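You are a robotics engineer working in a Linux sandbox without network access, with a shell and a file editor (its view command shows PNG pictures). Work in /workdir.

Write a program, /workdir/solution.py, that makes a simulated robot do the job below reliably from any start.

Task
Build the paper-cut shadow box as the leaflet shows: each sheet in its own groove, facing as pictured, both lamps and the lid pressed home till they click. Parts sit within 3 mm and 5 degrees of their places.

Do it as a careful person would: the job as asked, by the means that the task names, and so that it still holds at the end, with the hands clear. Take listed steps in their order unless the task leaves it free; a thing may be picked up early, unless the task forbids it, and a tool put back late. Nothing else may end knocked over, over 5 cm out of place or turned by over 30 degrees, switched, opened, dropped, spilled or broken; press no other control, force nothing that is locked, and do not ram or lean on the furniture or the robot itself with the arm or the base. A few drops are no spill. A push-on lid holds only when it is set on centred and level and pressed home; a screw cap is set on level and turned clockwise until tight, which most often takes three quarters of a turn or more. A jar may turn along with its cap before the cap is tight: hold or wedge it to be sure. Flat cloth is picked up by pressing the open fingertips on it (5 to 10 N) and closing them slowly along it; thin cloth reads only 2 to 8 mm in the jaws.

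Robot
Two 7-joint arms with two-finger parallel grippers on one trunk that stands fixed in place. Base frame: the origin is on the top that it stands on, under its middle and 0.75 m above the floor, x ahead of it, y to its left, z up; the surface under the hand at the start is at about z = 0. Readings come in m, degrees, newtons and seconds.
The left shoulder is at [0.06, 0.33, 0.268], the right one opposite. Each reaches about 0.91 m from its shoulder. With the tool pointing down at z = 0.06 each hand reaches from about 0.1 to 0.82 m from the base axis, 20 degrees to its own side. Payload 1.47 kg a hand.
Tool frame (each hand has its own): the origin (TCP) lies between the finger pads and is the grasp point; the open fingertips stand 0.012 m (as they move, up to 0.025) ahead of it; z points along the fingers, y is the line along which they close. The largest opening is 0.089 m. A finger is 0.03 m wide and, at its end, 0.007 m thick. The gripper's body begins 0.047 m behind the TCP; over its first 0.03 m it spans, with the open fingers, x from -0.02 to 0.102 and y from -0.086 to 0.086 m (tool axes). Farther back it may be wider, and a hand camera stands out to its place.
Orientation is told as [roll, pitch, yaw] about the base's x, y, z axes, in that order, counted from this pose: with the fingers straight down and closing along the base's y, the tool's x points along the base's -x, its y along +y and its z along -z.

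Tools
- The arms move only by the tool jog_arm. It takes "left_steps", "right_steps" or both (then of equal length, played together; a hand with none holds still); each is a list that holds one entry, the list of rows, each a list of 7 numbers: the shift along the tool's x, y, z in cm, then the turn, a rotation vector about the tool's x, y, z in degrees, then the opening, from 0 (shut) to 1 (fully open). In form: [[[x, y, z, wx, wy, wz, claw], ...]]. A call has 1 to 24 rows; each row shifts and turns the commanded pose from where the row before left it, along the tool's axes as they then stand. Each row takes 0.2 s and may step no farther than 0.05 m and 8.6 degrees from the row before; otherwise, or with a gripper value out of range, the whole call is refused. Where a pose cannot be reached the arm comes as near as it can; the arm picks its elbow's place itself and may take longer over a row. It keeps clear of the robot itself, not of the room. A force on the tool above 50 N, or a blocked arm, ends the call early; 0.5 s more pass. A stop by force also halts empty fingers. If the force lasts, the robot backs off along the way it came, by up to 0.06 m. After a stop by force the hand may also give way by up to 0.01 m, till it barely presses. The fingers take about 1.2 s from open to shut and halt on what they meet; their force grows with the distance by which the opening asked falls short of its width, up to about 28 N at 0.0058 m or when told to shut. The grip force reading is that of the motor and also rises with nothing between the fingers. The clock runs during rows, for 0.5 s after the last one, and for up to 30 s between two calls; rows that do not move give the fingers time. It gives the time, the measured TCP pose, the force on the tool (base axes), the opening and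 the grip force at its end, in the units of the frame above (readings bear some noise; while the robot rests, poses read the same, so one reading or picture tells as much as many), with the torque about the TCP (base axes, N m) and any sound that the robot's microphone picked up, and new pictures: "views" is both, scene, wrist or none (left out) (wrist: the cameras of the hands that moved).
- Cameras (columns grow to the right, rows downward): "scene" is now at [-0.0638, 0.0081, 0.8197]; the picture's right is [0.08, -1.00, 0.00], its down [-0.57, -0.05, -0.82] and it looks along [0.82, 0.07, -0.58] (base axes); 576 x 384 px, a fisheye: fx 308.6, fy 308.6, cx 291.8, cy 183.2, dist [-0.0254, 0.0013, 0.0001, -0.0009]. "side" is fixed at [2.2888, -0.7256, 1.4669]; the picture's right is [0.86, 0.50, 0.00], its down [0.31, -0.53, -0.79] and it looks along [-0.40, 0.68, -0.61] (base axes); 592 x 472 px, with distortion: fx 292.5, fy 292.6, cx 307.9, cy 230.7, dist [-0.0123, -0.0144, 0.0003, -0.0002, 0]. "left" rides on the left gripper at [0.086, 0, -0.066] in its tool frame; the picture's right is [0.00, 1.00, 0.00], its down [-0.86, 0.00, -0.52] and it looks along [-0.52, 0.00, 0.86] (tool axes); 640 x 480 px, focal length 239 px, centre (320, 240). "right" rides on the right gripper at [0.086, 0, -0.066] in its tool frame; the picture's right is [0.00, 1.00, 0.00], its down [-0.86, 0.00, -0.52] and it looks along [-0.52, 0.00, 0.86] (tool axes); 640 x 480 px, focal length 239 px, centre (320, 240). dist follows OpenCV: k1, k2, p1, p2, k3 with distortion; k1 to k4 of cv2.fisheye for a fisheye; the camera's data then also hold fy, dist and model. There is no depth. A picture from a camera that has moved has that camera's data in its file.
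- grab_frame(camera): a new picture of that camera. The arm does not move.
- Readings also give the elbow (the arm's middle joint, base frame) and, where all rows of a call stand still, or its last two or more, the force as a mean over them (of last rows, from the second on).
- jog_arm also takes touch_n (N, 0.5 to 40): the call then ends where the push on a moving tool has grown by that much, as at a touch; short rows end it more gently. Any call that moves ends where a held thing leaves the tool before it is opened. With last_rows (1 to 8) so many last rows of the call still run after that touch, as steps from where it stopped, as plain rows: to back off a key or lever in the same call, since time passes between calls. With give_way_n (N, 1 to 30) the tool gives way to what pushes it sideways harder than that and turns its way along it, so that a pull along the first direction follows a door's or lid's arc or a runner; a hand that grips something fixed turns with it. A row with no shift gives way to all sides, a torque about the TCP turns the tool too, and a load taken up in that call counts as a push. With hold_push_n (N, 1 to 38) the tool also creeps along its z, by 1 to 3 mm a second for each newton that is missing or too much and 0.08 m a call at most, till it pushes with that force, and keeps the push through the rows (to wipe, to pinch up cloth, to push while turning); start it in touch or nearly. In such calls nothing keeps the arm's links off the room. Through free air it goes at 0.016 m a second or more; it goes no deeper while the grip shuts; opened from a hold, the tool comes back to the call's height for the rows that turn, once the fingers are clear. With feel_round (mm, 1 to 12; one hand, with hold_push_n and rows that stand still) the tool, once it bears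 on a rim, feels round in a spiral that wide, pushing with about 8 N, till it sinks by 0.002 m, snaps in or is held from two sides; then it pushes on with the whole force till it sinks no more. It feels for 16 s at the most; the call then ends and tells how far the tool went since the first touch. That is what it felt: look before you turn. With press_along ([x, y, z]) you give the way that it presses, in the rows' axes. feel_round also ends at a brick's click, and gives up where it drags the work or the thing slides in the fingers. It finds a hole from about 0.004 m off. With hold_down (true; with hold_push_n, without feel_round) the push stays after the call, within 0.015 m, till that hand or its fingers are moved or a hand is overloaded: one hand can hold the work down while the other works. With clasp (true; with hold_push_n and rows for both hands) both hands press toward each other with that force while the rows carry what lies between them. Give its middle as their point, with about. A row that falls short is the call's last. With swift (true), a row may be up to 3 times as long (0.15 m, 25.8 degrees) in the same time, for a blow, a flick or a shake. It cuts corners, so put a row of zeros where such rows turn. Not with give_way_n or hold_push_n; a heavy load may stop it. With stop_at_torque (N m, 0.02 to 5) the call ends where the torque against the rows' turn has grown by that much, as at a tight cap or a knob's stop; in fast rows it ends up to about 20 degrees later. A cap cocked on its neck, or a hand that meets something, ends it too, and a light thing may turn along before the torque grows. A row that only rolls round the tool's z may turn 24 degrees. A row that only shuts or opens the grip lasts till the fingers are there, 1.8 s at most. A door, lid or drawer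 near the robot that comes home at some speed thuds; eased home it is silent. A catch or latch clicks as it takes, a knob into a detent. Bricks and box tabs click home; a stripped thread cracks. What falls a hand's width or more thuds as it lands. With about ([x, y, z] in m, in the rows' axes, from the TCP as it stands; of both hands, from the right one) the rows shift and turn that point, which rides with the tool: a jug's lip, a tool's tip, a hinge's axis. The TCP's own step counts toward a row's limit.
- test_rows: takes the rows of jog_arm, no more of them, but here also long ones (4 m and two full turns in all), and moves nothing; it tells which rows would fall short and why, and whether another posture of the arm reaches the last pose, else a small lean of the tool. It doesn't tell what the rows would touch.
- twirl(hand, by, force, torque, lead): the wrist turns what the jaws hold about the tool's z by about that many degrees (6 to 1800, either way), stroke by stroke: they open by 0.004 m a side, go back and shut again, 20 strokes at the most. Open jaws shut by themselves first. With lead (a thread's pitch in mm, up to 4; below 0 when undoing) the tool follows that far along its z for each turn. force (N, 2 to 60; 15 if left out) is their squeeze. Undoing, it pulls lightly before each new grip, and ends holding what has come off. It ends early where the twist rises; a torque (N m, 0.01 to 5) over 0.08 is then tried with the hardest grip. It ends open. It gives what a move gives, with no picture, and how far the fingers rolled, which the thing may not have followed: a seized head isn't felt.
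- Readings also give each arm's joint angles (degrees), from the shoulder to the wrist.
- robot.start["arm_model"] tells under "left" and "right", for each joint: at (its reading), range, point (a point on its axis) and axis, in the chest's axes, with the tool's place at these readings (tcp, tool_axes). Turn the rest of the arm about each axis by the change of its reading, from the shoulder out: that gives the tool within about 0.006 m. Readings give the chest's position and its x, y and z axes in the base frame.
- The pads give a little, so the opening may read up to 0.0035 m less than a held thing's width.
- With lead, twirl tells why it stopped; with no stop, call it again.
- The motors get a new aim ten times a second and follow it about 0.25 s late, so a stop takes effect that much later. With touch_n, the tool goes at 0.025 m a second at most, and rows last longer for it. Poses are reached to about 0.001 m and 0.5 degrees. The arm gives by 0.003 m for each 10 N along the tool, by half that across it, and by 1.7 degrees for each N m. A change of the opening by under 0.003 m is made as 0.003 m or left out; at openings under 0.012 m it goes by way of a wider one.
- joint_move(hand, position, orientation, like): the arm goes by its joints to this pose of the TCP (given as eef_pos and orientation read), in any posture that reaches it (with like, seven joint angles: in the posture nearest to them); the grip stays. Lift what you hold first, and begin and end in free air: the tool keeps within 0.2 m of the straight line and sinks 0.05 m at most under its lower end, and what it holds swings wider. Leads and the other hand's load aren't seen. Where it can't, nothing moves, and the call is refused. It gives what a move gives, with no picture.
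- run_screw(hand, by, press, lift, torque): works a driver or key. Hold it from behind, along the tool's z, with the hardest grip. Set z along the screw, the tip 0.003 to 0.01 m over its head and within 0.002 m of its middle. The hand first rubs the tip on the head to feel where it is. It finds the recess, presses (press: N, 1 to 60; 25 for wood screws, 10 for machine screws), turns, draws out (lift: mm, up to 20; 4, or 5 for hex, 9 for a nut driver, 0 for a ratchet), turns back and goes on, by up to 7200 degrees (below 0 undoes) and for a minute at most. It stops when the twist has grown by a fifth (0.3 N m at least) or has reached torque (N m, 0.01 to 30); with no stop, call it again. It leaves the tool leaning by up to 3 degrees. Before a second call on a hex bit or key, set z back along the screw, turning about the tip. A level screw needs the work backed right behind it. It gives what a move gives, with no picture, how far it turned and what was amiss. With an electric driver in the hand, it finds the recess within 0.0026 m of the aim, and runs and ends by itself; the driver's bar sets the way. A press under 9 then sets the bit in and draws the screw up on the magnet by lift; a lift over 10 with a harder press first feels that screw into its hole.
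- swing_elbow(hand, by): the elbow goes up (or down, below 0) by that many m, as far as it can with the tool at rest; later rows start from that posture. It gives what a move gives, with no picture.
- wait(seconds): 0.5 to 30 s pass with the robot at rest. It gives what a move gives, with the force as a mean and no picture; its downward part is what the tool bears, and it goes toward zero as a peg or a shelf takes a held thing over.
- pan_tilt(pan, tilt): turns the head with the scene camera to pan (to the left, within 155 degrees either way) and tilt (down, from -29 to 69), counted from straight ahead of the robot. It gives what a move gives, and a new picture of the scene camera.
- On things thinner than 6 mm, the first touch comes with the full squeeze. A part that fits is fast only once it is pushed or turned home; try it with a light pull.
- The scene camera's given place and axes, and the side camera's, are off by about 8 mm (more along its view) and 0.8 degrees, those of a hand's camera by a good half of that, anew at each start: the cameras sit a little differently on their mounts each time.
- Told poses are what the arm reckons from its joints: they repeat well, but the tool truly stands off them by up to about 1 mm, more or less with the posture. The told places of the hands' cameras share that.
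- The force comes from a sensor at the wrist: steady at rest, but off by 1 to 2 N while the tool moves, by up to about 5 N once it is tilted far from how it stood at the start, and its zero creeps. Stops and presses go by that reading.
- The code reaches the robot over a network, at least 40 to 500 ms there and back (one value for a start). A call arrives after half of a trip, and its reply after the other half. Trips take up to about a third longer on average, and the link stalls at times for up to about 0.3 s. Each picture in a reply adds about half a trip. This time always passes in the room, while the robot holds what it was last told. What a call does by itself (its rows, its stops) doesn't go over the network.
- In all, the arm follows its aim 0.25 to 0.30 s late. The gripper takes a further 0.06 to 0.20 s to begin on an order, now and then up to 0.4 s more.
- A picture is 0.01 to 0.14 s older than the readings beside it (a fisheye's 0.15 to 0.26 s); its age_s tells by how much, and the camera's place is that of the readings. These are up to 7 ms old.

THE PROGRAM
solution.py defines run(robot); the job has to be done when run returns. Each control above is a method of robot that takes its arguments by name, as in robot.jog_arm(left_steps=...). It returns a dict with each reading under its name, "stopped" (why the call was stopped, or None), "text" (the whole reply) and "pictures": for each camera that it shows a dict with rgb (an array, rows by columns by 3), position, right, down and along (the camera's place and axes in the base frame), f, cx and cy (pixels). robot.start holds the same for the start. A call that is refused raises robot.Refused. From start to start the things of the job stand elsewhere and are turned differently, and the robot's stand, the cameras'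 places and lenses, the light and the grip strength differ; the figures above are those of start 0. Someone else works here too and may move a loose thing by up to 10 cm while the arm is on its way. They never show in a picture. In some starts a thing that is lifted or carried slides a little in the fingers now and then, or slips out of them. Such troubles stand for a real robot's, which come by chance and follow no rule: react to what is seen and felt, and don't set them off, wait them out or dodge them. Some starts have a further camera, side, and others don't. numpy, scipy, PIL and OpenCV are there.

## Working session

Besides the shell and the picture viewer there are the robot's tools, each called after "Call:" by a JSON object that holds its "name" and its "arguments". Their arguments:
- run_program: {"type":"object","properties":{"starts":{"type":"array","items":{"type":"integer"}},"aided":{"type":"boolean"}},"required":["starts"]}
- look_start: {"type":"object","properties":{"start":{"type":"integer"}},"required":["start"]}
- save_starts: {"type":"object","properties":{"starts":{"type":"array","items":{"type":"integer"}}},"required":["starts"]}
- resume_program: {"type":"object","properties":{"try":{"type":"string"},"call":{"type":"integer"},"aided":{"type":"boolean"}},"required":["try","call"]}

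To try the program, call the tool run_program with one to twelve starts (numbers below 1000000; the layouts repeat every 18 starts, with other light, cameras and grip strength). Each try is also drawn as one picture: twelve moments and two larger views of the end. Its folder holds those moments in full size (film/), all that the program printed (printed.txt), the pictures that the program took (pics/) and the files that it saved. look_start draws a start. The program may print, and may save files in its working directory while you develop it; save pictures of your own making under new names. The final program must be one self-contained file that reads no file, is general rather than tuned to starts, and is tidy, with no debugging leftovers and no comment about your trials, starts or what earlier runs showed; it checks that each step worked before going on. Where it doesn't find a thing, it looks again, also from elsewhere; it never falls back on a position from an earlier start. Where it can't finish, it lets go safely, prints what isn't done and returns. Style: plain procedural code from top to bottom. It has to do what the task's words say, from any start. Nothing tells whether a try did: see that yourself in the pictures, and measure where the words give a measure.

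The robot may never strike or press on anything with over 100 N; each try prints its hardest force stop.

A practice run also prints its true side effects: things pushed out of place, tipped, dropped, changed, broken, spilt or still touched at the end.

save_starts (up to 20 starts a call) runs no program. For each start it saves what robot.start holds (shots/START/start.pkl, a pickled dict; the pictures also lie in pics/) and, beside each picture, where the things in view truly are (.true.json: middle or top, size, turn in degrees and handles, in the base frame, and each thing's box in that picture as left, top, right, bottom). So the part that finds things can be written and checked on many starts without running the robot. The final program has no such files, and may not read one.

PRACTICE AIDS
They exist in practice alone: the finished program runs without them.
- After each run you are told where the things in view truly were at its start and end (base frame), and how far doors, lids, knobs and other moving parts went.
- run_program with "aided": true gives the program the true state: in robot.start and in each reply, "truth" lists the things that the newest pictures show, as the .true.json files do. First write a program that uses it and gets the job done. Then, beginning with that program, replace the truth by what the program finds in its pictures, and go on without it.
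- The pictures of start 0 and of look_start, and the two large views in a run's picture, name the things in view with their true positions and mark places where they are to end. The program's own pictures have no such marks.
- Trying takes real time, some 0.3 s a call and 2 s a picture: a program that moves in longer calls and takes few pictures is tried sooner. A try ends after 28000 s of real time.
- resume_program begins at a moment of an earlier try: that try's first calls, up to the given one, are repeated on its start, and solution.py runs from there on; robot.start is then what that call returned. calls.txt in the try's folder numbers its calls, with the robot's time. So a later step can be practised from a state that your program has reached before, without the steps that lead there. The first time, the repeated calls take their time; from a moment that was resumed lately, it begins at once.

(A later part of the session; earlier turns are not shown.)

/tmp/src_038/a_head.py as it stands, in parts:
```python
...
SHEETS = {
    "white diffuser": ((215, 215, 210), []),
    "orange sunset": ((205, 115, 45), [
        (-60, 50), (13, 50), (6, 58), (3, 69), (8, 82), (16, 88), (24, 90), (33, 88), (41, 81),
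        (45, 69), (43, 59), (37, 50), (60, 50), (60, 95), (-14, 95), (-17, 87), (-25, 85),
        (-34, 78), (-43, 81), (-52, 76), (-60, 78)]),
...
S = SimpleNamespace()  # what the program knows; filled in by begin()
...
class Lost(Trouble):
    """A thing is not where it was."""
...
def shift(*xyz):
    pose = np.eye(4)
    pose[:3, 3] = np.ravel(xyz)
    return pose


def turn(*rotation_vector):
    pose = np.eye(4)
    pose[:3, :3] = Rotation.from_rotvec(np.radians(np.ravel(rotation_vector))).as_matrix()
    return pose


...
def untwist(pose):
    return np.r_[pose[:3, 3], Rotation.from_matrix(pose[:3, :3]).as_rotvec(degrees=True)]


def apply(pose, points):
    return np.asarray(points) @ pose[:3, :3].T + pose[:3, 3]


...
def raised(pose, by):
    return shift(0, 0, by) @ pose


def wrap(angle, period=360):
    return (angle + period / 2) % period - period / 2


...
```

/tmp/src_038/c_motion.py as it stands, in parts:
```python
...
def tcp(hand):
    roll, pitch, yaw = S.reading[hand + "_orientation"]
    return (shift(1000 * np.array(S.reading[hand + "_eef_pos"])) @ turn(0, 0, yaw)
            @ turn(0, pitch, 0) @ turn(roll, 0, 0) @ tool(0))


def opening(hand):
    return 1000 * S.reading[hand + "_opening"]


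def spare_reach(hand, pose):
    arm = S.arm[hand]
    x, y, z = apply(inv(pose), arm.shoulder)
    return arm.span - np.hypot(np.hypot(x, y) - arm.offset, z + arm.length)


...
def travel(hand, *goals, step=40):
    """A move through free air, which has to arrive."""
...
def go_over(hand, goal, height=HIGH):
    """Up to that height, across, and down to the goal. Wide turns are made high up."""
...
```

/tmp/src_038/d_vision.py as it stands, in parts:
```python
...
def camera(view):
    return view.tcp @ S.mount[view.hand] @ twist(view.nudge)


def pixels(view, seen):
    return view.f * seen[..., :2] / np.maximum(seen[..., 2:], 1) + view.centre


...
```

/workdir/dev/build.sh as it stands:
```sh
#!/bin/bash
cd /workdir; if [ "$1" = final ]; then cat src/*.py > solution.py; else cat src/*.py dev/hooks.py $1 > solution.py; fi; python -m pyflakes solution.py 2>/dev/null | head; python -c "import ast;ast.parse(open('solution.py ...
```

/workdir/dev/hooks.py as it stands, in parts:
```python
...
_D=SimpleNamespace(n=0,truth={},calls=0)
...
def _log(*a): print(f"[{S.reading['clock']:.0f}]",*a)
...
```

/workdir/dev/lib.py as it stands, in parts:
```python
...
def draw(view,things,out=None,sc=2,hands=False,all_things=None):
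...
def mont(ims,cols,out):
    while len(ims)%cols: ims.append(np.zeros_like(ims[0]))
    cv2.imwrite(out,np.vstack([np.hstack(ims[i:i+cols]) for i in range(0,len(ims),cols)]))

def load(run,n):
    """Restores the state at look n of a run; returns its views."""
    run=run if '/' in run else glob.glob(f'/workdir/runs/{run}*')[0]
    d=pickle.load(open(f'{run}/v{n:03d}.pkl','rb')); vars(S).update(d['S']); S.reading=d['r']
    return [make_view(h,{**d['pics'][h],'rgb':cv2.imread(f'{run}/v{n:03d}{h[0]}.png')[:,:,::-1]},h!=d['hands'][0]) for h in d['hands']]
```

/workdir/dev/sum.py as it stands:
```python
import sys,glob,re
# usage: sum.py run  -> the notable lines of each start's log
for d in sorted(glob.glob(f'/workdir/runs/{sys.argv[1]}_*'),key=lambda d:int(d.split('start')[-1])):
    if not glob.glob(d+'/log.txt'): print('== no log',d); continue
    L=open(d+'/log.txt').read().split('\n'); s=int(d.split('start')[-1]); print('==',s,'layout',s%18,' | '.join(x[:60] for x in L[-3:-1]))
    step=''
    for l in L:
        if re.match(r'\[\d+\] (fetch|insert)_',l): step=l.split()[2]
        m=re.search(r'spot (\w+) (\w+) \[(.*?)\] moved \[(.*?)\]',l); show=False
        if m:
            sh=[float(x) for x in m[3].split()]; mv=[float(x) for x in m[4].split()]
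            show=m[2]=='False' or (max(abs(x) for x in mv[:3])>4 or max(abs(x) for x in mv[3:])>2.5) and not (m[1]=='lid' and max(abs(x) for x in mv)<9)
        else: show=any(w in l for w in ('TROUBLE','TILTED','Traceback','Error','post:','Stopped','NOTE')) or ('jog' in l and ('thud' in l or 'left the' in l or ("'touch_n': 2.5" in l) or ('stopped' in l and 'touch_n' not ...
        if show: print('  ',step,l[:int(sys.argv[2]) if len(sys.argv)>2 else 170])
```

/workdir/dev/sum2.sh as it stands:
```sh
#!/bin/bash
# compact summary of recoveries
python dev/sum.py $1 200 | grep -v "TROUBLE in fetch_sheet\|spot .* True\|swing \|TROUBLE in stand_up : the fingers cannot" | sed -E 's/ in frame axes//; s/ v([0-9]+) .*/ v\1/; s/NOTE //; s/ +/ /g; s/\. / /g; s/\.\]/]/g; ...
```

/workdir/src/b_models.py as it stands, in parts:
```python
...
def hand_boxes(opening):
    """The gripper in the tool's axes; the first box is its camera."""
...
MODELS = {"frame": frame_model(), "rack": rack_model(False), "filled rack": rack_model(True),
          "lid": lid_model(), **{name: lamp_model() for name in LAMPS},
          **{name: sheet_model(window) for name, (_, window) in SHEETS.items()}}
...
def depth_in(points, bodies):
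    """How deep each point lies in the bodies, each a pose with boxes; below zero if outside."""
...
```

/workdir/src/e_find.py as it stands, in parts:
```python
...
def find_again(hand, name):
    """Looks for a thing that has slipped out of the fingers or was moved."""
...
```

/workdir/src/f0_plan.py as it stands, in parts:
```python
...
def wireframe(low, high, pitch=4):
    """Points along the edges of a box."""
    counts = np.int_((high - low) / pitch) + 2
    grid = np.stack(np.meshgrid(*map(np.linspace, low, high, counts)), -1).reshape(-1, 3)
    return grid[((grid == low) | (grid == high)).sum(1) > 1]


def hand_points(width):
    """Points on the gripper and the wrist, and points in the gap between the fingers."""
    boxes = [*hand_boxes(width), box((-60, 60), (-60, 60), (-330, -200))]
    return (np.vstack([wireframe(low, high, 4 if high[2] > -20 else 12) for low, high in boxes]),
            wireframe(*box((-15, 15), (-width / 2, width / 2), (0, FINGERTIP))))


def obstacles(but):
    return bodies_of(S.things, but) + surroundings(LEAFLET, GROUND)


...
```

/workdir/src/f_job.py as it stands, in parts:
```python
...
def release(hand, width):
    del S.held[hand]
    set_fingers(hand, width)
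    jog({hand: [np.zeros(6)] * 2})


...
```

```bash
cd /workdir; cat > dev/x_flat.py <<'E'

_D.rng=None; _D.left=dict(zip(list(SHEETS)[-2:],_K if '_K' in globals() else (1,3)))
_ins=insert_sheet
def insert_sheet(name):
    """dev: lets the last sheets topple on the rails"""
    if _D.rng is None: _D.rng=np.random.default_rng(int(S.robot.start['pictures']['left']['rgb'].sum())+_SEED)
    if not _D.left.get(name): return _ins(name)
    _D.left[name]-=1; r=_D.rng; hand='right'; grip=S.held[hand][1]; hp=hand_points(30)[0]; card=wireframe(*MODELS[name].boxes[0])
    for _ in range(300):
        x=r.uniform(-125,125); s=r.choice((-1,1)); wild=r.random()<.4
        if abs(x+55*s)>105 or abs(wrap(x,45))<9: continue
        P=S.things['rack']@shift(x,r.uniform(-5,35) if wild else r.uniform(-3,3),35)@turn(0,0,r.uniform(-20,20) if wild else 0)@turn(0,12*s,0); T=P@inv(grip)
        if spare_reach(hand,raised(T,45))>4 and depth_in(np.vstack([apply(P,card),apply(T,hp)]),obstacles(name)).max()<-2: break
    else: return _ins(name)
    go_over(hand,raised(T,45),260); travel(hand,T); release(hand,30); travel(hand,T@shift(0,0,-45))
    _log('NOTE dropped',name,untwist(inv(S.things['rack'])@P).round()); _D.drops=getattr(_D,'drops',0)+1
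    raise Lost(name)
_inst=install
def install(name):
    for _ in range(3):
        n=getattr(_D,'drops',0)
        try: return _inst(name)
        except Trouble:
            if getattr(_D,'drops',0)-n<2: raise
            find_again('right',name)
_SEED=1
E
dev/build.sh dev/x_flat.py
```

```text
1767 solution.py
```

Call:
{"name": "run_program", "arguments": {"starts": [0,1,3,17,5,14], "aided": true}}

```text
start 0: the program ran to its end; ended at 949 s after 436 calls; force stops 0; side effects: none; picture: runs/039_start0/film.png
truly, at the start (base frame, m): grooved frame middle [0.61, 0.051, 0.074], turned 93.0 degrees; gold-edged pane middle [0.659, -0.187, 0.067], turned 93.0 degrees; black fir cutout middle [0.569, -0.192, 0.067], turned 93.0 degrees; blue boat cutout middle [0.749, -0.182, 0.067], turned 93.0 degrees; green hill cutout middle [0.524, -0.195, 0.067], turned 93.0 degrees; purple mountain cutout middle [0.704, -0.184, 0.067], turned 93.0 degrees; orange sunset cutout middle [0.614, -0.19, 0.067], turned 93.0 degrees; white diffuser middle [0.479, -0.197, 0.067], turned 93.0 degrees; battery lamp middle [0.479, 0.233, 0.061], turned 93.0 degrees; battery lamp middle [0.474, 0.323, 0.061], turned 93.0 degrees; oak lid middle [0.614, 0.305, 0.031], turned 162.0 degrees; leaflet middle [0.288, 0.101, 0.133], turned 97.0 degrees
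truly, at the end (base frame, m): grooved frame middle [0.608, 0.05, 0.074], turned 93.0 degrees; gold-edged pane middle [0.746, -0.185, 0.067], turned 93.0 degrees; black fir cutout middle [0.475, -0.273, 0.084], turned -177.0 degrees; blue boat cutout middle [0.64, 0.051, 0.079], turned 93.0 degrees; green hill cutout middle [0.627, 0.05, 0.079], turned 93.0 degrees; purple mountain cutout middle [0.615, 0.05, 0.079], turned 93.0 degrees; orange sunset cutout middle [0.601, 0.049, 0.079], turned 93.0 degrees; white diffuser middle [0.588, 0.049, 0.079], turned 93.0 degrees; battery lamp middle [0.566, 0.011, 0.073], turned 93.0 degrees; battery lamp middle [0.562, 0.083, 0.073], turned 93.0 degrees; oak lid middle [0.613, 0.304, 0.031], turned 162.0 degrees; leaflet middle [0.288, 0.101, 0.133], turned 97.0 degrees; tied bouquet middle [0.137, -0.622, 0.221], turned 90.0 degrees
Not done: black fir, gold pane, lid

start 1: the program ran to its end; ended at 634 s after 318 calls; force stops 1, the hardest at 50 N; side effects: none; picture: runs/039_start1/film.png
truly, at the start (base frame, m): grooved frame middle [0.51, 0.051, 0.074], turned 93.0 degrees; gold-edged pane middle [0.559, -0.187, 0.067], turned 93.0 degrees; black fir cutout middle [0.469, -0.192, 0.067], turned 93.0 degrees; blue boat cutout middle [0.649, -0.182, 0.067], turned 93.0 degrees; green hill cutout middle [0.424, -0.195, 0.067], turned 93.0 degrees; purple mountain cutout middle [0.604, -0.184, 0.067], turned 93.0 degrees; orange sunset cutout middle [0.514, -0.19, 0.067], turned 93.0 degrees; white diffuser middle [0.379, -0.197, 0.067], turned 93.0 degrees; battery lamp middle [0.379, 0.233, 0.061], turned 93.0 degrees; battery lamp middle [0.374, 0.323, 0.061], turned 93.0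 degrees; oak lid middle [0.555, 0.278, 0.031], turned -90.0 degrees; leaflet middle [0.187, 0.016, 0.133], turned 94.0 degrees; shadow box board middle [0.5, 0.05, 0.021], turned 93.0 degrees
truly, at the end (base frame, m): grooved frame middle [0.51, 0.05, 0.074], turned 93.0 degrees; gold-edged pane middle [0.529, -0.172, 0.032], turned 84.0 degrees; black fir cutout middle [0.555, 0.054, 0.079], turned 93.0 degrees; blue boat cutout middle [0.542, 0.052, 0.079], turned 93.0 degrees; green hill cutout middle [0.529, 0.052, 0.079], turned 93.0 degrees; purple mountain cutout middle [0.516, 0.051, 0.079], turned 93.0 degrees; orange sunset cutout middle [0.504, 0.05, 0.079], turned 93.0 degrees; white diffuser middle [0.491, 0.049, 0.079], turned 93.0 degrees; battery lamp middle [0.468, 0.012, 0.073], turned 93.0 degrees; battery lamp middle [0.464, 0.084, 0.073], turned 102.0 degrees; oak lid middle [0.555, 0.278, 0.031], turned -90.0 degrees
Not done: gold pane, lid

start 3: the program ran to its end; ended at 1276 s after 586 calls; force stops 0; side effects: none; picture: runs/039_start3/film.png
truly, at the start (base frame, m): grooved frame middle [0.56, 0.051, 0.074], turned 93.0 degrees; gold-edged pane middle [0.609, -0.187, 0.067], turned 93.0 degrees; black fir cutout middle [0.519, -0.192, 0.067], turned 93.0 degrees; blue boat cutout middle [0.699, -0.182, 0.067], turned 93.0 degrees; green hill cutout middle [0.474, -0.195, 0.067], turned 93.0 degrees; purple mountain cutout middle [0.654, -0.184, 0.067], turned 93.0 degrees; orange sunset cutout middle [0.564, -0.19, 0.067], turned 93.0 degrees; white diffuser middle [0.429, -0.197, 0.067], turned 93.0 degrees; battery lamp middle [0.429, 0.233, 0.061], turned 93.0 degrees; battery lamp middle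 [0.424, 0.323, 0.061], turned 93.0 degrees; oak lid middle [0.596, 0.288, 0.031], turned 93.0 degrees; tied bouquet middle [0.087, -0.622, 0.221], turned 90.0 degrees; glass jar middle [0.103, -0.615, 0.079], turned 90.0 degrees; leaflet middle [0.208, -0.023, 0.133], turned 102.0 degrees; shadow box board middle [0.55, 0.05, 0.021], turned 93.0 degrees; red t-shirt middle [0.581, -0.719, 0.032], its own corners (two of the hem, then the upper outer ends) [[0.66, -0.71, 0.001], [0.589, -0.722, 0.001], [0.526, -0.623, 0.001], [0.64, -0.792, 0.001]], the middle of its top edge [0.496, -0.701, 0.005], 20% lying open
truly, at the end (base frame, m): grooved frame middle [0.567, 0.056, 0.074], turned 96.0 degrees; gold-edged pane middle [0.541, -0.181, 0.03], turned 93.0 degrees; black fir cutout middle [0.611, 0.061, 0.079], turned 96.0 degrees; blue boat cutout middle [0.599, 0.06, 0.079], turned 96.0 degrees; green hill cutout middle [0.586, 0.057, 0.079], turned 96.0 degrees; purple mountain cutout middle [0.573, 0.057, 0.079], turned 96.0 degrees; orange sunset cutout middle [0.561, 0.054, 0.079], turned 96.0 degrees; white diffuser middle [0.547, 0.054, 0.079], turned 96.0 degrees; battery lamp middle [0.527, 0.015, 0.073], turned 96.0 degrees; battery lamp middle [0.519, 0.087, 0.073], turned 96.0 degrees; oak lid middle [0.596, 0.288, 0.031], turned 93.0 degrees
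Not done: gold pane, lid

start 17: the program ran to its end; ended at 564 s after 270 calls; force stops 1, the hardest at 50 N; side effects: none; picture: runs/039_start17/film.png
truly, at the start (base frame, m): grooved frame middle [0.66, 0.001, 0.074], turned 93.0 degrees; gold-edged pane middle [0.709, -0.237, 0.067], turned 93.0 degrees; black fir cutout middle [0.619, -0.242, 0.067], turned 93.0 degrees; blue boat cutout middle [0.799, -0.232, 0.067], turned 93.0 degrees; green hill cutout middle [0.574, -0.245, 0.067], turned 93.0 degrees; purple mountain cutout middle [0.754, -0.234, 0.067], turned 93.0 degrees; orange sunset cutout middle [0.664, -0.24, 0.067], turned 93.0 degrees; white diffuser middle [0.529, -0.247, 0.067], turned 93.0 degrees; battery lamp middle [0.529, 0.183, 0.061], turned 93.0 degrees; battery lamp middle [0.524, 0.273, 0.061], turned 93.0 degrees; oak lid middle [0.687, 0.238, 0.031], turned 127.0 degrees; leaflet middle [0.32, 0.084, 0.133], turned 100.0 degrees; shadow box board middle [0.65, 0.0, 0.021], turned 93.0 degrees
truly, at the end (base frame, m): grooved frame middle [0.659, 0.0, 0.074], turned 93.0 degrees; gold-edged pane middle [0.525, -0.247, 0.067], turned 93.0 degrees; black fir cutout middle [0.669, -0.24, 0.043], turned 93.0 degrees; blue boat cutout middle [0.692, 0.001, 0.079], turned 93.0 degrees; green hill cutout middle [0.678, 0.001, 0.079], turned 93.0 degrees; purple mountain cutout middle [0.666, 0.0, 0.079], turned 93.0 degrees; orange sunset cutout middle [0.653, 0.0, 0.079], turned 93.0 degrees; white diffuser middle [0.64, -0.001, 0.079], turned 93.0 degrees; battery lamp middle [0.617, -0.038, 0.073], turned 93.0 degrees; battery lamp middle [0.613, 0.034, 0.073], turned 93.0 degrees; oak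 lid middle [0.687, 0.238, 0.031], turned 127.0 degrees; leaflet middle [0.32, 0.084, 0.133], turned 100.0 degrees; tied bouquet middle [0.187, -0.672, 0.221], turned 90.0 degrees
Not done: black fir, gold pane, lid

start 5: the program ran to its end; ended at 1711 s after 800 calls; force stops 0; side effects: cut lid is still touched; picture: runs/039_start5/film.png
truly, at the start (base frame, m): grooved frame middle [0.691, -0.095, 0.074], turned 102.0 degrees; gold-edged pane middle [0.709, -0.337, 0.067], turned 93.0 degrees; black fir cutout middle [0.619, -0.342, 0.067], turned 93.0 degrees; blue boat cutout middle [0.799, -0.332, 0.067], turned 93.0 degrees; green hill cutout middle [0.574, -0.345, 0.067], turned 93.0 degrees; purple mountain cutout middle [0.754, -0.334, 0.067], turned 93.0 degrees; orange sunset cutout middle [0.664, -0.339, 0.067], turned 93.0 degrees; white diffuser middle [0.529, -0.347, 0.067], turned 93.0 degrees; battery lamp middle [0.56, 0.146, 0.023], turned 138.0 degrees; battery lamp middle [0.521, 0.19, 0.063], turned 91.0 degrees; oak lid middle [0.706, 0.155, 0.031], turned 163.0 degrees; tied bouquet middle [0.187, -0.772, 0.221], turned 90.0 degrees; leaflet middle [0.353, 0.0, 0.039], turned -172.0 degrees; glass jar middle [0.203, -0.765, 0.079], turned 90.0 degrees
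truly, at the end (base frame, m): grooved frame middle [0.652, -0.026, 0.074], turned 93.0 degrees; gold-edged pane middle [0.71, -0.024, 0.079], turned 93.0 degrees; black fir cutout middle [0.697, -0.024, 0.079], turned 93.0 degrees; blue boat cutout middle [0.685, -0.024, 0.079], turned 93.0 degrees; green hill cutout middle [0.672, -0.025, 0.079], turned 93.0 degrees; purple mountain cutout middle [0.659, -0.026, 0.079], turned 93.0 degrees; orange sunset cutout middle [0.646, -0.028, 0.079], turned 93.0 degrees; white diffuser middle [0.633, -0.028, 0.079], turned 93.0 degrees; battery lamp middle [0.61, -0.064, 0.073], turned 90.0 degrees; oak lid middle [0.638, -0.029, 0.33], turned 93.0 degrees; shadow box board middle [0.649, -0.1, 0.021], turned 93.0 degrees; leaflet middle [0.344, 0.002, 0.033], turned -171.0 degrees
Not done: lid

start 14: the program ran to its end; ended at 605 s after 314 calls; force stops 1, the hardest at 50 N; side effects: none; picture: runs/039_start14/film.png
truly, at the start (base frame, m): grooved frame middle [0.51, -0.049, 0.074], turned 93.0 degrees; gold-edged pane middle [0.559, -0.287, 0.067], turned 93.0 degrees; black fir cutout middle [0.469, -0.292, 0.067], turned 93.0 degrees; blue boat cutout middle [0.649, -0.282, 0.067], turned 93.0 degrees; green hill cutout middle [0.424, -0.295, 0.067], turned 93.0 degrees; purple mountain cutout middle [0.604, -0.284, 0.067], turned 93.0 degrees; orange sunset cutout middle [0.514, -0.29, 0.067], turned 93.0 degrees; white diffuser middle [0.379, -0.297, 0.067], turned 93.0 degrees; battery lamp middle [0.379, 0.133, 0.061], turned 93.0 degrees; battery lamp middle [0.374, 0.223, 0.061], turned 93.0 degrees; oak lid middle [0.579, 0.191, 0.031], turned -47.0 degrees; leaflet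 middle [0.186, 0.041, 0.133], turned 97.0 degrees; shadow box board middle [0.5, -0.05, 0.021], turned 93.0 degrees
truly, at the end (base frame, m): grooved frame middle [0.508, -0.047, 0.074], turned 93.0 degrees; gold-edged pane middle [0.491, -0.285, 0.043], turned 98.0 degrees; black fir cutout middle [0.553, -0.045, 0.079], turned 93.0 degrees; blue boat cutout middle [0.54, -0.045, 0.079], turned 93.0 degrees; green hill cutout middle [0.527, -0.047, 0.079], turned 93.0 degrees; purple mountain cutout middle [0.514, -0.047, 0.079], turned 93.0 degrees; orange sunset cutout middle [0.501, -0.048, 0.079], turned 93.0 degrees; white diffuser middle [0.488, -0.049, 0.079], turned 93.0 degrees; battery lamp middle [0.466, -0.086, 0.073], turned 93.0 degrees; battery lamp middle [0.462, -0.014, 0.073], turned 94.0 degrees; oak lid middle [0.579, 0.191, 0.031], turned -47.0 degrees; shadow box board middle [0.5, -0.05, 0.021], turned 93.0 degrees
Not done: gold pane, lid
```

```bash
cd /workdir; cp /tmp/final_036.py solution.py; dev/sum2.sh 039 120
```

```text
== 0 layout 0 Not done: black fir, gold pane, lid | rss 322 cpu 91 el [394, 471] t 949
[234] TROUBLE in insert_sheet : the orange sunset is not where it was
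[258] found orange sunset [ 5 25 19 16 -1 0] v30
[258] plan orang 0 [ 0 94] plain 2 15 goal [-135 -0 -0 0 -0 -0] 8s
[319] found orange sunset [-135 1 -1 0 0 -0] v34
[368] found orange sunset [-135 -0 -1 0 -0 0] v39
[416] found orange sunset [-135 -2 -1 0 -2 0] v44
[592] found black fir [-45 2 -1 -0 -1 0] v66
[624] dropped black fir [-32 1 35 -0 12 0]
[647] found black fir [-47 1 26 0 58 -0] v71
[647] plan black 6.0 [ 0 97] scoop 0 0 goal [-90 0 0 0 -0 0] 2s
[666] TROUBLE in stand_up : the fingers met something on the way to it
[688] plan black 6.0 [ 0 97] scoop 0 0 goal [-90 0 0 -0 0 0] 1s
[728] plan black 6.0 [ 0 97] scoop 0 0 goal [-90 -0 0 0 0 0] 1s
[767] found black fir [-47 1 27 0 58 -0] v83
[767] plan gold 0 [-63 90] plain 2 0 goal [135 0 -0 -0 0 0] 6s
[830] found black fir [-48 1 30 0 90 -0] v87
[830] plan black 4.0 [-18 13] scoop 50 60 goal [-135 -11 72 90 -0 -0] 8s
[909] found black fir [-138 -21 71 90 -2 2] v91
[909] plan black 0 [ 0 101] plain 45 45 goal [-90 -0 0 -0 -0 0] 10s
[944] TROUBLE in stand_up : it is caught where it lies
 black Stopped: the black fir would not go in.
== 1 layout 1 Not done: gold pane, lid | rss 322 cpu 51 el [415, 439] t 634
[352] dropped black fir [-116 3 35 0 12 0]
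[375] found black fir [-109 3 30 1 90 -1] v47
[375] plan black 4.0 [18 12] scoop 50 60 goal [-45 -11 72 90 -0 -0] 8s
[452] found black fir [-44 -14 71 90 1 -1] v51
[452] plan black 0 [ 0 101] plain 45 45 goal [-0 -0 0 0 -0 0] 9s
[522] found black fir [ 0 2 -1 -0 -2 -0] v55
[584] dropped gold pane [ 56 11 35 -1 -12 -14]
[608] found gold pane [ 70 9 19 5 -88 -18] v64
[608] plan gold 5.0 [52 55] scoop 18 0 goal [ -0 -11 72 90 -0 0] 7s
[624] jog r {} [ 536 -111.2 113.4] F [-0.8, -1.0, 1.1] T [0.17, -0.06, 0.04] op 50.3 ['stops so far: 1, the hardest at 5
 gold Stopped: the right arm was stopped on its way.
== 3 layout 3 Not done: gold pane, lid | rss 322 cpu 162 el [449, 398] t 1276
[352] dropped black fir [14 0 35 -0 12 0]
[375] found black fir [14 -1 30 0 22 -0] v48
[375] plan black 2.0 [ 0 90] scoop 2 0 goal [-45 0 0 -0 0 0] 11s
[440] found black fir [-45 -0 -0 0 -1 -0] v52
[499] dropped gold pane [122 30 35 0 -12 2]
[522] found gold pane [132 38 26 22 -91 -3] v61
[522] plan gold 5.0 [ 0 98] scoop 36 30 goal [-45 0 0 0 -0 -0] 7s
[552] TROUBLE in stand_up : the fingers did not get it
[576] found gold pane [140 27 23 18 -91 -7] v65
[576] plan gold 5.0 [ 0 98] scoop 35 30 goal [-45 0 0 -0 -0 0] 8s
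[634] found gold pane [152 19 21 16 -90 -8] v69
[634] plan gold 5.0 [ 0 98] scoop 34 30 goal [-45 0 -0 -0 0 0] 8s
[690] found gold pane [157 15 20 14 -90 -10] v73
[690] plan gold 5.0 [60 55] scoop 35 60 goal [-135 0 0 -0 0 0] 8s
[759] found gold pane [-133 1 -2 0 -4 0] v77
[790] dropped gold pane [-76 2 35 0 12 0]
[814] found gold pane [-76 3 32 0 90 -0] v82
[814] plan gold 5.0 [-36 94] scoop 35 15 goal [-45 -0 0 -0 0 0] 10s
[872] found gold pane [-82 4 33 1 91 -1] v86
[898] plan gold 5.0 [-18 94] scoop 35 15 goal [-45 0 -0 -0 0 -0] 10s
[955] found gold pane [-89 5 32 2 90 -1] v94
[955] plan gold 5.0 [ 0 94] scoop 35 15 goal [-45 -0 -0 -0 0 -0] 10s
[1020] found gold pane [-45 -1 -4 -0 -0 -0] v98
[1051] dropped gold pane [-12 21 35 -0 -12 -2]
[1074] found gold pane [ -5 41 27 22 -91 -4] v103
[1074] plan gold 5.0 [ 0 98] scoop 35 30 goal [-45 0 0 0 -0 -0] 7s
[1129] found gold pane [ 3 29 24 18 -90 -8] v107
[1129] plan gold 4.0 [ 0 98] scoop 43 30 goal [-45 0 0 -0 0 0] 7s
[1183] found gold pane [ 18 17 21 14 -90 -9] v111
[1183] plan gold 5.0 [ 0 98] scoop 34 30 goal [-45 0 -0 0 0 0] 7s
[1237] found gold pane [ 26 12 20 13 -90 -11] v115
[1237] plan gold 5.0 [ 0 98] scoop 34 30 goal [-45 0 0 0 0 -0] 7s
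 gold Stopped: the gold pane would not go in.
== 5 layout 5 Not done: lid | rss 368 cpu 205 el [354, 453] t 1711
 [91] found first lamp [-105 295 6 -15 20 99] v18
 [122] found second lamp [-117 234 12 -28 87 28] v22
[122] bring_near -56 [653.8 -24 12 0 0.1 3.2]
[240] found second lamp [-119 141 12 -35 84 36] v31
[240] plan secon 0 [ 0 73] plain 45 45 goal [ -51 516 1 0 -0 -135] 0s
[504] dropped black fir [ 71 10 35 2 -12 15]
[537] found black fir [ 83 19 18 16 -22 1] v60
[537] plan black 0 [36 98] plain 26 30 goal [-135 0 0 -0 0 -0] 4s
[602] found black fir [-135 -0 -0 -0 -1 -0] v64
[665] dropped gold pane [ 27 2 35 -0 -12 -0]
[701] found gold pane [ 27 0 32 0 -91 0] v73
[701] plan gold 5.0 [ 0 94] scoop 35 15 goal [-135 0 0 -0 0 -0] 10s
[731] TROUBLE in stand_up : the fingers did not get it
[761] found gold pane [ 34 1 31 0 -90 0] v77
[761] plan gold 5.0 [ 0 94] scoop 35 15 goal [-135 -0 -0 -0 -0 -0] 10s
[819] found gold pane [ 41 1 31 0 -90 1] v81
[819] plan gold 5.0 [ 0 94] scoop 35 15 goal [-135 0 0 -0 -0 0] 10s
[876] found gold pane [ 47 1 31 1 -90 1] v85
[876] plan gold 5.0 [ 0 94] scoop 35 15 goal [-135 0 -0 0 -0 -0] 10s
[942] found gold pane [-135 -1 -2 0 1 -0] v89
[972] dropped gold pane [-74 2 35 0 12 -0]
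[1004] found gold pane [-71 1 31 0 90 -1] v94
[1004] plan gold 4.0 [-0 12] scoop 50 60 goal [-135 -11 72 90 0 0] 10s
[1080] found gold pane [-137 -20 70 90 -2 1] v98
[1080] plan gold 0 [ 0 101] plain 45 45 goal [-135 0 -0 0 0 0] 10s
[1154] found gold pane [-135 3 -2 0 0 -0] v102
[1185] dropped gold pane [-76 -2 35 -0 12 -0]
[1217] found gold pane [-75 -3 32 1 90 -1] v107
[1241] found gold pane [-75 -3 33 1 91 -1] v111
[1241] plan gold 4.0 [-0 12] scoop 50 60 goal [-135 -11 72 90 -0 -0] 11s
[1305] found gold pane [-63 -3 32 1 90 -1] v115
[1305] plan gold 4.0 [-0 12] scoop 50 60 goal [-135 -11 72 90 -0 0] 11s
[1382] found gold pane [-133 -14 70 90 1 -1] v119
[1382] plan gold 0 [ 0 101] plain 45 45 goal [-135 -0 -0 0 -0 -0] 11s
[1415] TROUBLE in stand_up : it is caught where it lies
[1446] found gold pane [-134 -18 70 90 -1 -1] v123
[1446] plan gold 0 [ 0 101] plain 45 45 goal [-135 0 0 0 0 0] 11s
[1522] found gold pane [-135 4 -2 0 -1 -0] v127
[1643] TROUBLE in insert_lid : it did not click
[1671] found lid [ -6 4 113 -1 -4 -1] v142
 lid Stopped: the left arm finds no way there.
== 14 layout 14 Not done: gold pane, lid | rss 322 cpu 56 el [388, 472] t 605
[338] dropped black fir [110 21 35 -1 -12 -5]
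[360] found black fir [139 17 17 13 -58 -7] v45
[360] plan gold 0 [ 0 90] plain 2 0 goal [-135 -0 0 -0 0 0] 7s
[421] found black fir [141 18 30 3 -90 3] v49
[421] plan black 4.0 [-36 98] scoop 50 30 goal [ 0 0 0 -0 0 -0] 10s
[489] found black fir [-1 6 -1 -0 2 0] v53
[550] dropped gold pane [-78 1 35 -1 12 5]
[574] found gold pane [-77 2 32 -3 90 3] v62
[574] plan gold 4.0 [ 0 94] scoop 44 15 goal [-0 0 0 -0 -0 -0] 11s
[597] jog r {} [ 561.3 -259.1 100.1] F [-0.2, 0.3, 1.1] T [0.01, -0.1, 0.04] op 37.6 ['stops so far: 1, the hardest at 5
 gold Stopped: the right arm was stopped on its way.
== 17 layout 17 Not done: black fir, gold pane, lid | rss 322 cpu 40 el [406, 441] t 564
[404] dropped black fir [-31 -0 35 -0 12 0]
[429] found black fir [-48 -0 27 0 58 -0] v53
[429] plan black 6.0 [ 0 97] scoop 0 0 goal [-135 -0 0 -0 0 0] 1s
[449] TROUBLE in stand_up : the fingers met something on the way to it
[472] found black fir [-48 -0 27 -0 58 -0] v57
[472] plan gold 0 [ 0 90] plain 1 0 goal [-135 0 -0 0 0 -0] 5s
[538] found black fir [-48 -0 31 0 90 -0] v61
[538] plan black 5.0 [-36 13] scoop 43 60 goal [ -90 -121 72 0 127 127] 8s
[559] jog r {} [ 612.7 -249.3 117.9] F [0.8, 0.3, 0.1] T [0.0, 0.02, -0.03] op 49.7 ['stops so far: 1, the hardest at 50
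 black Stopped: the right arm was stopped on its way.
```

```bash
cd /workdir/runs; for s in 1 14 17; do grep -B3 -A2 "stops so far" 039_start$s/log.txt | cut -c1-330 | head -7; echo; done; grep -n "insert_lid" 039_start5/log.txt | head -2; awk '/insert_lid/{f=1} f' 039_start5/log.txt | cut -c1-200 | head -40
```

```text
[608] fetch_sheet gold pane
[608] stand_up right gold pane
[608]   NOTE plan gold  5.0 [52. 55.] scoop 18 0 goal [ -0. -11.  72.  90.  -0.   0.] 7s
[624]   jog r {} [ 536.  -111.2  113.4] F [-0.8, -1.0, 1.1] T [0.17, -0.06, 0.04] op 50.3 ['stops so far: 1, the hardest at 50 N', 'stopped in row 19 (right hand): the force on the tool passed its limit at 50 N (the readings are from after the stop); the commanded pose is now the m']
Stopped: the right arm was stopped on its way.
[626]   jog l {} [480.1 369.8 329.7] F [0.1, 0.2, 0.0] T [-0.04, 0.01, -0.01] op 88.7 ['stops so far: 1, the hardest at 50 N']
[629]   jog r {} [ 536.5 -108.   329.1] F [-0.2, -0.7, 0.1] T [0.11, -0.03, 0.0] op 50.3 ['stops so far: 1, the hardest at 50 N']

[574] stand_up right gold pane
[574]   NOTE plan gold  4.0 [ 0. 94.] scoop 44 15 goal [-0.  0.  0. -0. -0. -0.] 11s
[595]   swing right False [-40. -29.  25. 124.  12.  82.  71.] -> [ 14.  39.   2.  45. -14. 126. -91.] [0. 0. 0. 0. 0. 0.] []
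[597]   jog r {} [ 561.3 -259.1  100.1] F [-0.2, 0.3, 1.1] T [0.01, -0.1, 0.04] op 37.6 ['stops so far: 1, the hardest at 50 N', 'stopped in row 9 (right hand): the force on the tool passed its limit at 50 N (the readings are from after the stop); the commanded pose is now the me']
Stopped: the right arm was stopped on its way.
[599]   jog l {} [480.4 368.9 329.7] F [-0.4, -0.1, 0.4] T [0.02, -0.06, 0.0] op 88.8 ['stops so far: 1, the hardest at 50 N']
[601]   jog r {} [ 560.3 -259.3  329.2] F [-0.2, 0.0, -0.1] T [0.0, -0.02, 0.0] op 37.6 ['stops so far: 1, the hardest at 50 N']

[538] stand_up right black fir
[538]   NOTE plan black 5.0 [-36.  13.] scoop 43 60 goal [ -90. -121.   72.    0.  127.  127.] 8s
[556]   swing right False [ 19.  18. -23.  79.   7.  85.  86.] -> [ 28.   1.  -6. 110. -46.  58. -42.] [ 0.  0. -0.  0.  0. -0.] []
[559]   jog r {} [ 612.7 -249.3  117.9] F [0.8, 0.3, 0.1] T [0.0, 0.02, -0.03] op 49.7 ['stops so far: 1, the hardest at 50 N', 'stopped in row 9 (right hand): the force on the tool passed its limit at 50 N (the readings are from after the stop); the commanded pose is now the me']
Stopped: the right arm was stopped on its way.
[560]   jog l {} [478.3 369.4 331.2] F [-0.3, 0.8, 0.0] T [-0.12, -0.04, -0.01] op 88.8 ['stops so far: 1, the hardest at 50 N']
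[564]   jog r {} [ 479.3 -370.2  330.6] F [-0.1, -0.1, -0.1] T [0.03, -0.03, 0.0] op 49.7 ['stops so far: 1, the hardest at 50 N']

305:[1590] insert_lid lid
331:[1643]   TROUBLE in insert_lid : it did not click
[1590] insert_lid lid
[1596]   v135 spot frame True [ 72. 100.  54.] moved [-2.9 -6.8  3.3  0.1 -0.3 -0.3] 0.5s
[1596]   v135 spot lid True [93. 88. 99.] moved [ 0.   0.   0.  -0.   0.1 -0.1] 0.0s
[1596]   rel home [ 3.4  8.4 17.  -0.2  0.3  0.3] frame [647.7 -33.9  14.1   0.2   0.4   2.5]
[1598]   v136 spot frame True [67. 98. 46.] moved [-2.6  0.9  2.1  0.3  0.2  0.2] 0.0s
[1598]   v136 spot lid True [70. 90. 49.] moved [ 0.1 -0.   0.1 -0.1  0.1  0.1] 0.0s
[1598]   rel home [ 1.8  3.4 16.6 -0.4 -0.3 -0.1] frame [645.5 -36.9  18.    0.5   0.7   2.8]
[1600]   v137 spot frame True [82. 98. 70.] moved [-3.   4.5  0.6  0.3  0.2 -0. ] 0.0s
[1600]   v137 spot lid True [91. 83. 99.] moved [ 1.  -0.1 -0.1  0.  -0.1 -0. ] 0.0s
[1600]   rel home [ 3.4 -6.  20.  -0.  -0.3 -0. ] frame [642.1 -29.8  18.4   0.8   1.    2.6]
[1602]   v138 spot frame True [70. 80. 63.] moved [-0.8 -2.1  0.9  0.1  0.1  0.2] 0.0s
[1602]   v138 spot lid True [ 92.  83. 100.] moved [-0.  -0.1  0.  -0.  -0.   0. ] 0.0s
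[1602]   rel home [ 1.3 -0.  19.7 -0.1 -0.3 -0. ] frame [641.1 -29.4  18.8   0.9   1.    2.6]
[1605]   jog l {'touch_n': 4} [643.4 -32.2 176.1] F [0.2, -0.1, -0.4] T [0.02, 0.06, 0.0] op 25.6 ['stopped in row 1']
[1613]   jog l {'touch_n': 3} [644.3 -32.2 198.7] F [0.2, -0.2, 0.5] T [0.06, 0.06, -0.01] op 0.0 ['stopped in row 7']
[1615]   jog l {'hold_push_n': 12, 'give_way_n': 2} [644.8 -32.  198.6] F [0.0, -0.1, 11.7] T [0.1, 0.04, 0.0] op 0.0 []
[1617]   jog l {'hold_push_n': 18, 'give_way_n': 2} [645.2 -31.5 198.4] F [-0.6, 0.9, 17.5] T [0.13, -0.01, -0.03] op 0.0 []
[1620]   jog l {'hold_push_n': 24, 'give_way_n': 2} [644.9 -31.8 198.2] F [-0.3, -0.7, 24.0] T [0.11, -0.02, 0.0] op 0.0 []
[1622]   jog l {'hold_push_n': 31, 'give_way_n': 2} [644.3 -32.4 198.1] F [-1.6, -0.3, 31.1] T [0.16, 0.0, -0.02] op 0.0 []
[1624]   jog l {'hold_push_n': 38, 'give_way_n': 2} [644.2 -32.6 198.1] F [-0.9, -0.5, 38.0] T [0.15, 0.09, -0.02] op 0.0 []
[1630]   jog l {'touch_n': 3} [644.9 -32.2 198.7] F [0.1, 0.0, -0.3] T [0.01, 0.04, -0.01] op 0.0 ['stopped in row 1']
[1632]   jog l {'hold_push_n': 12, 'give_way_n': 2} [644.7 -32.2 198.6] F [-1.0, 0.3, 11.9] T [0.1, 0.09, 0.02] op 0.0 []
[1634]   jog l {'hold_push_n': 18, 'give_way_n': 2} [644.5 -32.1 198.6] F [1.4, -0.9, 17.3] T [0.08, 0.01, -0.02] op 0.0 []
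[1636]   jog l {'hold_push_n': 24, 'give_way_n': 2} [644.4 -32.3 198.5] F [1.1, -0.3, 22.9] T [0.1, -0.02, -0.05] op 0.0 []
[1638]   jog l {'hold_push_n': 31, 'give_way_n': 2} [644.4 -32.2 198.3] F [-0.4, 0.2, 30.4] T [0.14, -0.01, -0.05] op 0.0 []
[1641]   jog l {'hold_push_n': 38, 'give_way_n': 2} [644.3 -32.4 198.2] F [-0.8, 0.0, 37.6] T [0.14, -0.01, -0.05] op 0.0 []
[1643]   TROUBLE in insert_lid : it did not click
The lid: it did not click.
[1643] find_again left lid
[1654]   swing left False [28. 40.  9. 46. -6. 83. 36.] -> [  26.   29.    3.   61.   -1.   90. -140.] [-1. -0. -0.  0.  0. -0.] []
[1671]   NOTE found lid in frame axes [ -6.   4. 113.  -1.  -4.  -1.] v142 None
[1671] fetch_lid lid
[1692]   swing left False [ 33.  42. -36.  45.  24.  96.  98.] -> [  30.   38.    1.   47.   -1.   87. -146.] [ 0. -0.  1. -0. -0.  0.] []
[1694]   v143 spot lid True [99.] moved [ 0.4 -0.1 -0.1  0.1 -0.2 -0. ] 0.0s
[1697]   v144 spot lid True [95. 90. 99.] moved [ 0.  -0.2  0.1 -0.  -0.1  0.1] 0.0s
[1703] insert_lid lid
Stopped: the left arm finds no way there.
[1708] set_aside left
The left hand is not clear: the left arm finds no way there.
[1709] set_aside left
```

```bash
cd /workdir/dev; cat > t35.py <<'E'
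from lib import *
ims=[]
for run,n,k in (('039_start5',135,1),('039_start5',135,0),('039_start5',134,0),('039_start14',12,0)):
    vs=load(run,n); v=vs[min(k,len(vs)-1)]
    ims.append(draw(v,{'frame':S.things['frame']},sc=1)); print(n,v.hand,untwist(S.things['frame']).round(1))
mont(ims,2,'/workdir/view/m.png')
E
python t35.py; grep "spot frame\|rel home" ../runs/039_start5/log.txt | tail -22 | head -12 | cut -c1-170
```

```text
135 right [650.4 -25.8  11.    0.1   0.4   2.8]
135 left [650.4 -25.8  11.    0.1   0.4   2.8]
134 left [650.4 -25.8  11.    0.1   0.4   2.8]
12 right [510.6 -47.8  10.    0.    0.    3.3]
[473]   rel home [ -0.    0.2 120.    0.3  -0.1   0.2] frame [652.2 -25.6  11.4   0.1   0.1   3.1]
[484]   v55 spot frame True [83. 82. 83.] moved [-0.8 -0.  -0.1  0.   0.  -0.2] 0.0s
[631]   v66 spot frame True [82. 84. 81.] moved [0.3 1.1 0.4 0.  0.1 0.1] 0.0s
[631]   rel home [  0.3  -1.8 145.6   0.1  -0.2  -0.6] frame [651.4 -25.5  11.2   0.2   0.1   2.9]
[633]   v67 spot frame True [81. 82. 81.] moved [-0.4 -0.5 -0.1  0.   0.  -0.1] 0.0s
[633]   rel home [  0.5   0.5 119.8   0.3  -0.1   0.2] frame [651.  -25.9  11.2   0.2   0.2   2.7]
[644]   v68 spot frame True [82. 84. 81.] moved [ 0.4  0.2  0.2 -0.  -0.1  0.2] 0.0s
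[1549]   v129 spot frame True [85. 86. 83.] moved [-0.5  0.3  0.1  0.1 -0.  -0.1] 0.0s
[1549]   rel home [  1.2  -2.1 147.5  -0.2  -0.3   0. ] frame [651.2 -25.4  11.4   0.3   0.1   2.8]
[1550]   v130 spot frame True [82. 82. 82.] moved [-0.1 -0.2  0.3  0.  -0.   0. ] 0.0s
[1550]   rel home [  0.4   0.7 120.3   0.2  -0.    0.1] frame [651.2 -25.6  11.7   0.3   0.1   2.8]
[1552]   v131 spot frame True [85. 88. 82.] moved [ 0.3  0.1 -0.2 -0.1  0.   0. ] 0.0s
```

View /workdir/view/m.png

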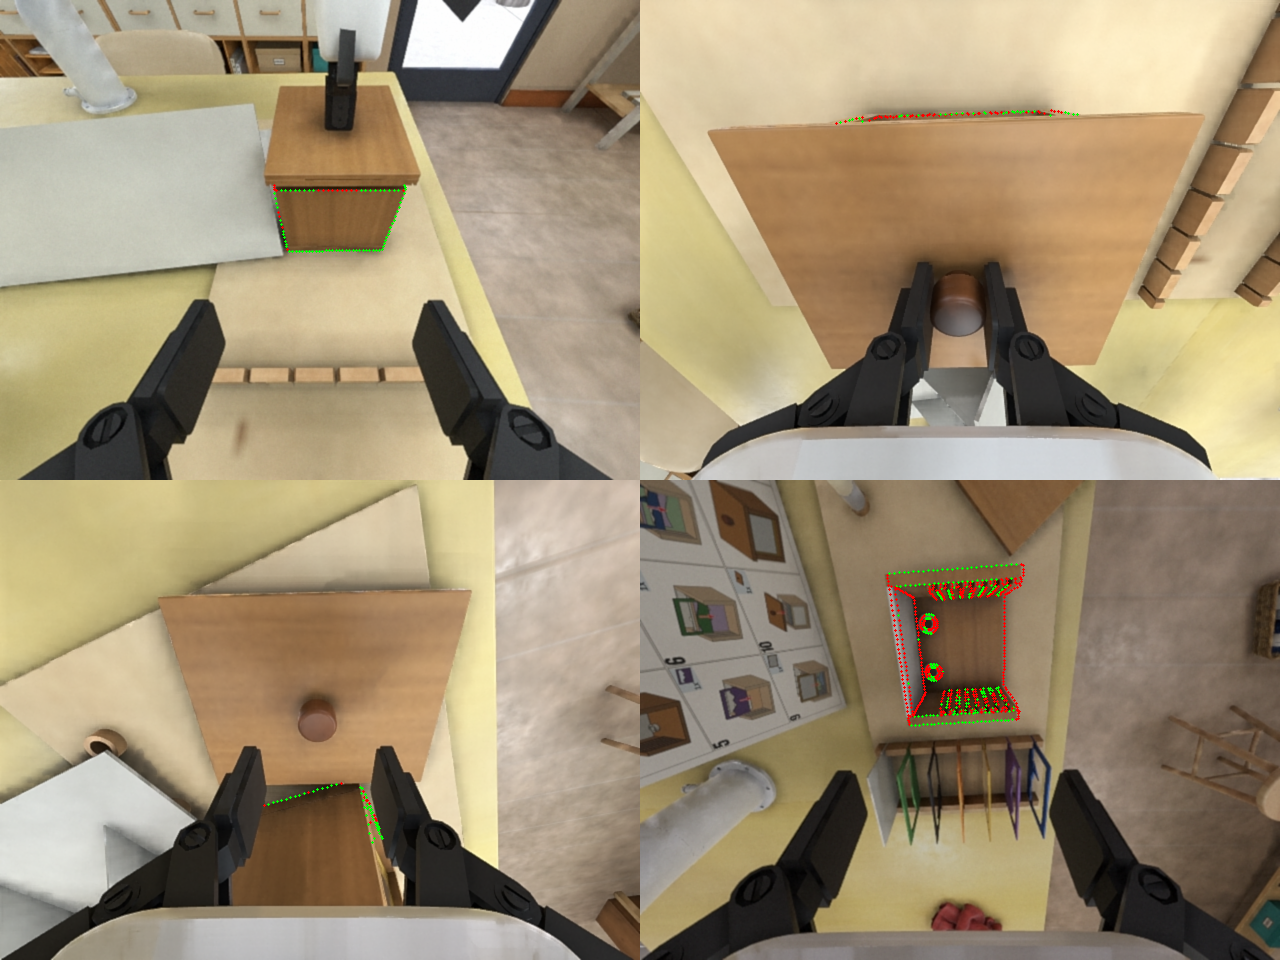

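```bash
cd /workdir/dev; cat > t36.py <<'E'
from lib import *
run='039_start14'; out=[]
for n in range(20,62):
    d=pickle.load(open(f'/workdir/runs/{run}/v{n:03d}.pkl','rb'))
    if d['hands']==('right','left'): out.append((n,round(d['r']['right_eef_pos'][2]*1000),round(d['r']['right_opening']*1000)))
ims=[]
def overlay(v,h,sc=2):
    im=cv2.resize(np.clip(v.image,0,255).astype('u1')[:,:,::-1],None,fx=sc,fy=sc,interpolation=cv2.INTER_CUBIC).copy()
    P=np.vstack([wireframe(l,hh,5) for l,hh in hand_boxes(opening(h))]); q=apply(inv(camera(v))@tcp(h),P)
    for a in pixels(v,q): cv2.circle(im,tuple(int(u) for u in (a+.5)*sc),1,(0,0,255),-1)
    c=(pixels(v,apply(inv(camera(v))@tcp(h),np.array([[20,0,-70.]])))[0]*sc).astype(int); c=np.clip(c,240,(im.shape[1]-240,im.shape[0]-240))
    return im[c[1]-240:c[1]+240,c[0]-240:c[0]+240]
n=[o for o in out if o[2]>8][2][0]
ims.append(overlay(load(run,n)[1],'right'))
vs=load('039_start5',135); ims.append(overlay(vs[1],'left'))
mont(ims,2,'/workdir/view/m.png'); print(out[:6])
E
python t36.py; ls ../runs/039_start14/film | head -20
```

```text
[(22, 288, 2), (23, 261, 2), (24, 232, 12), (26, 286, 2), (27, 261, 2), (28, 231, 12)]
00_0s.png
01_29s.png
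02_58s.png
03_95s.png
04_120s.png
05_151s.png
06_190s.png
07_236s.png
08_293s.png
09_397s.png
10_495s.png
11_605s.png
```

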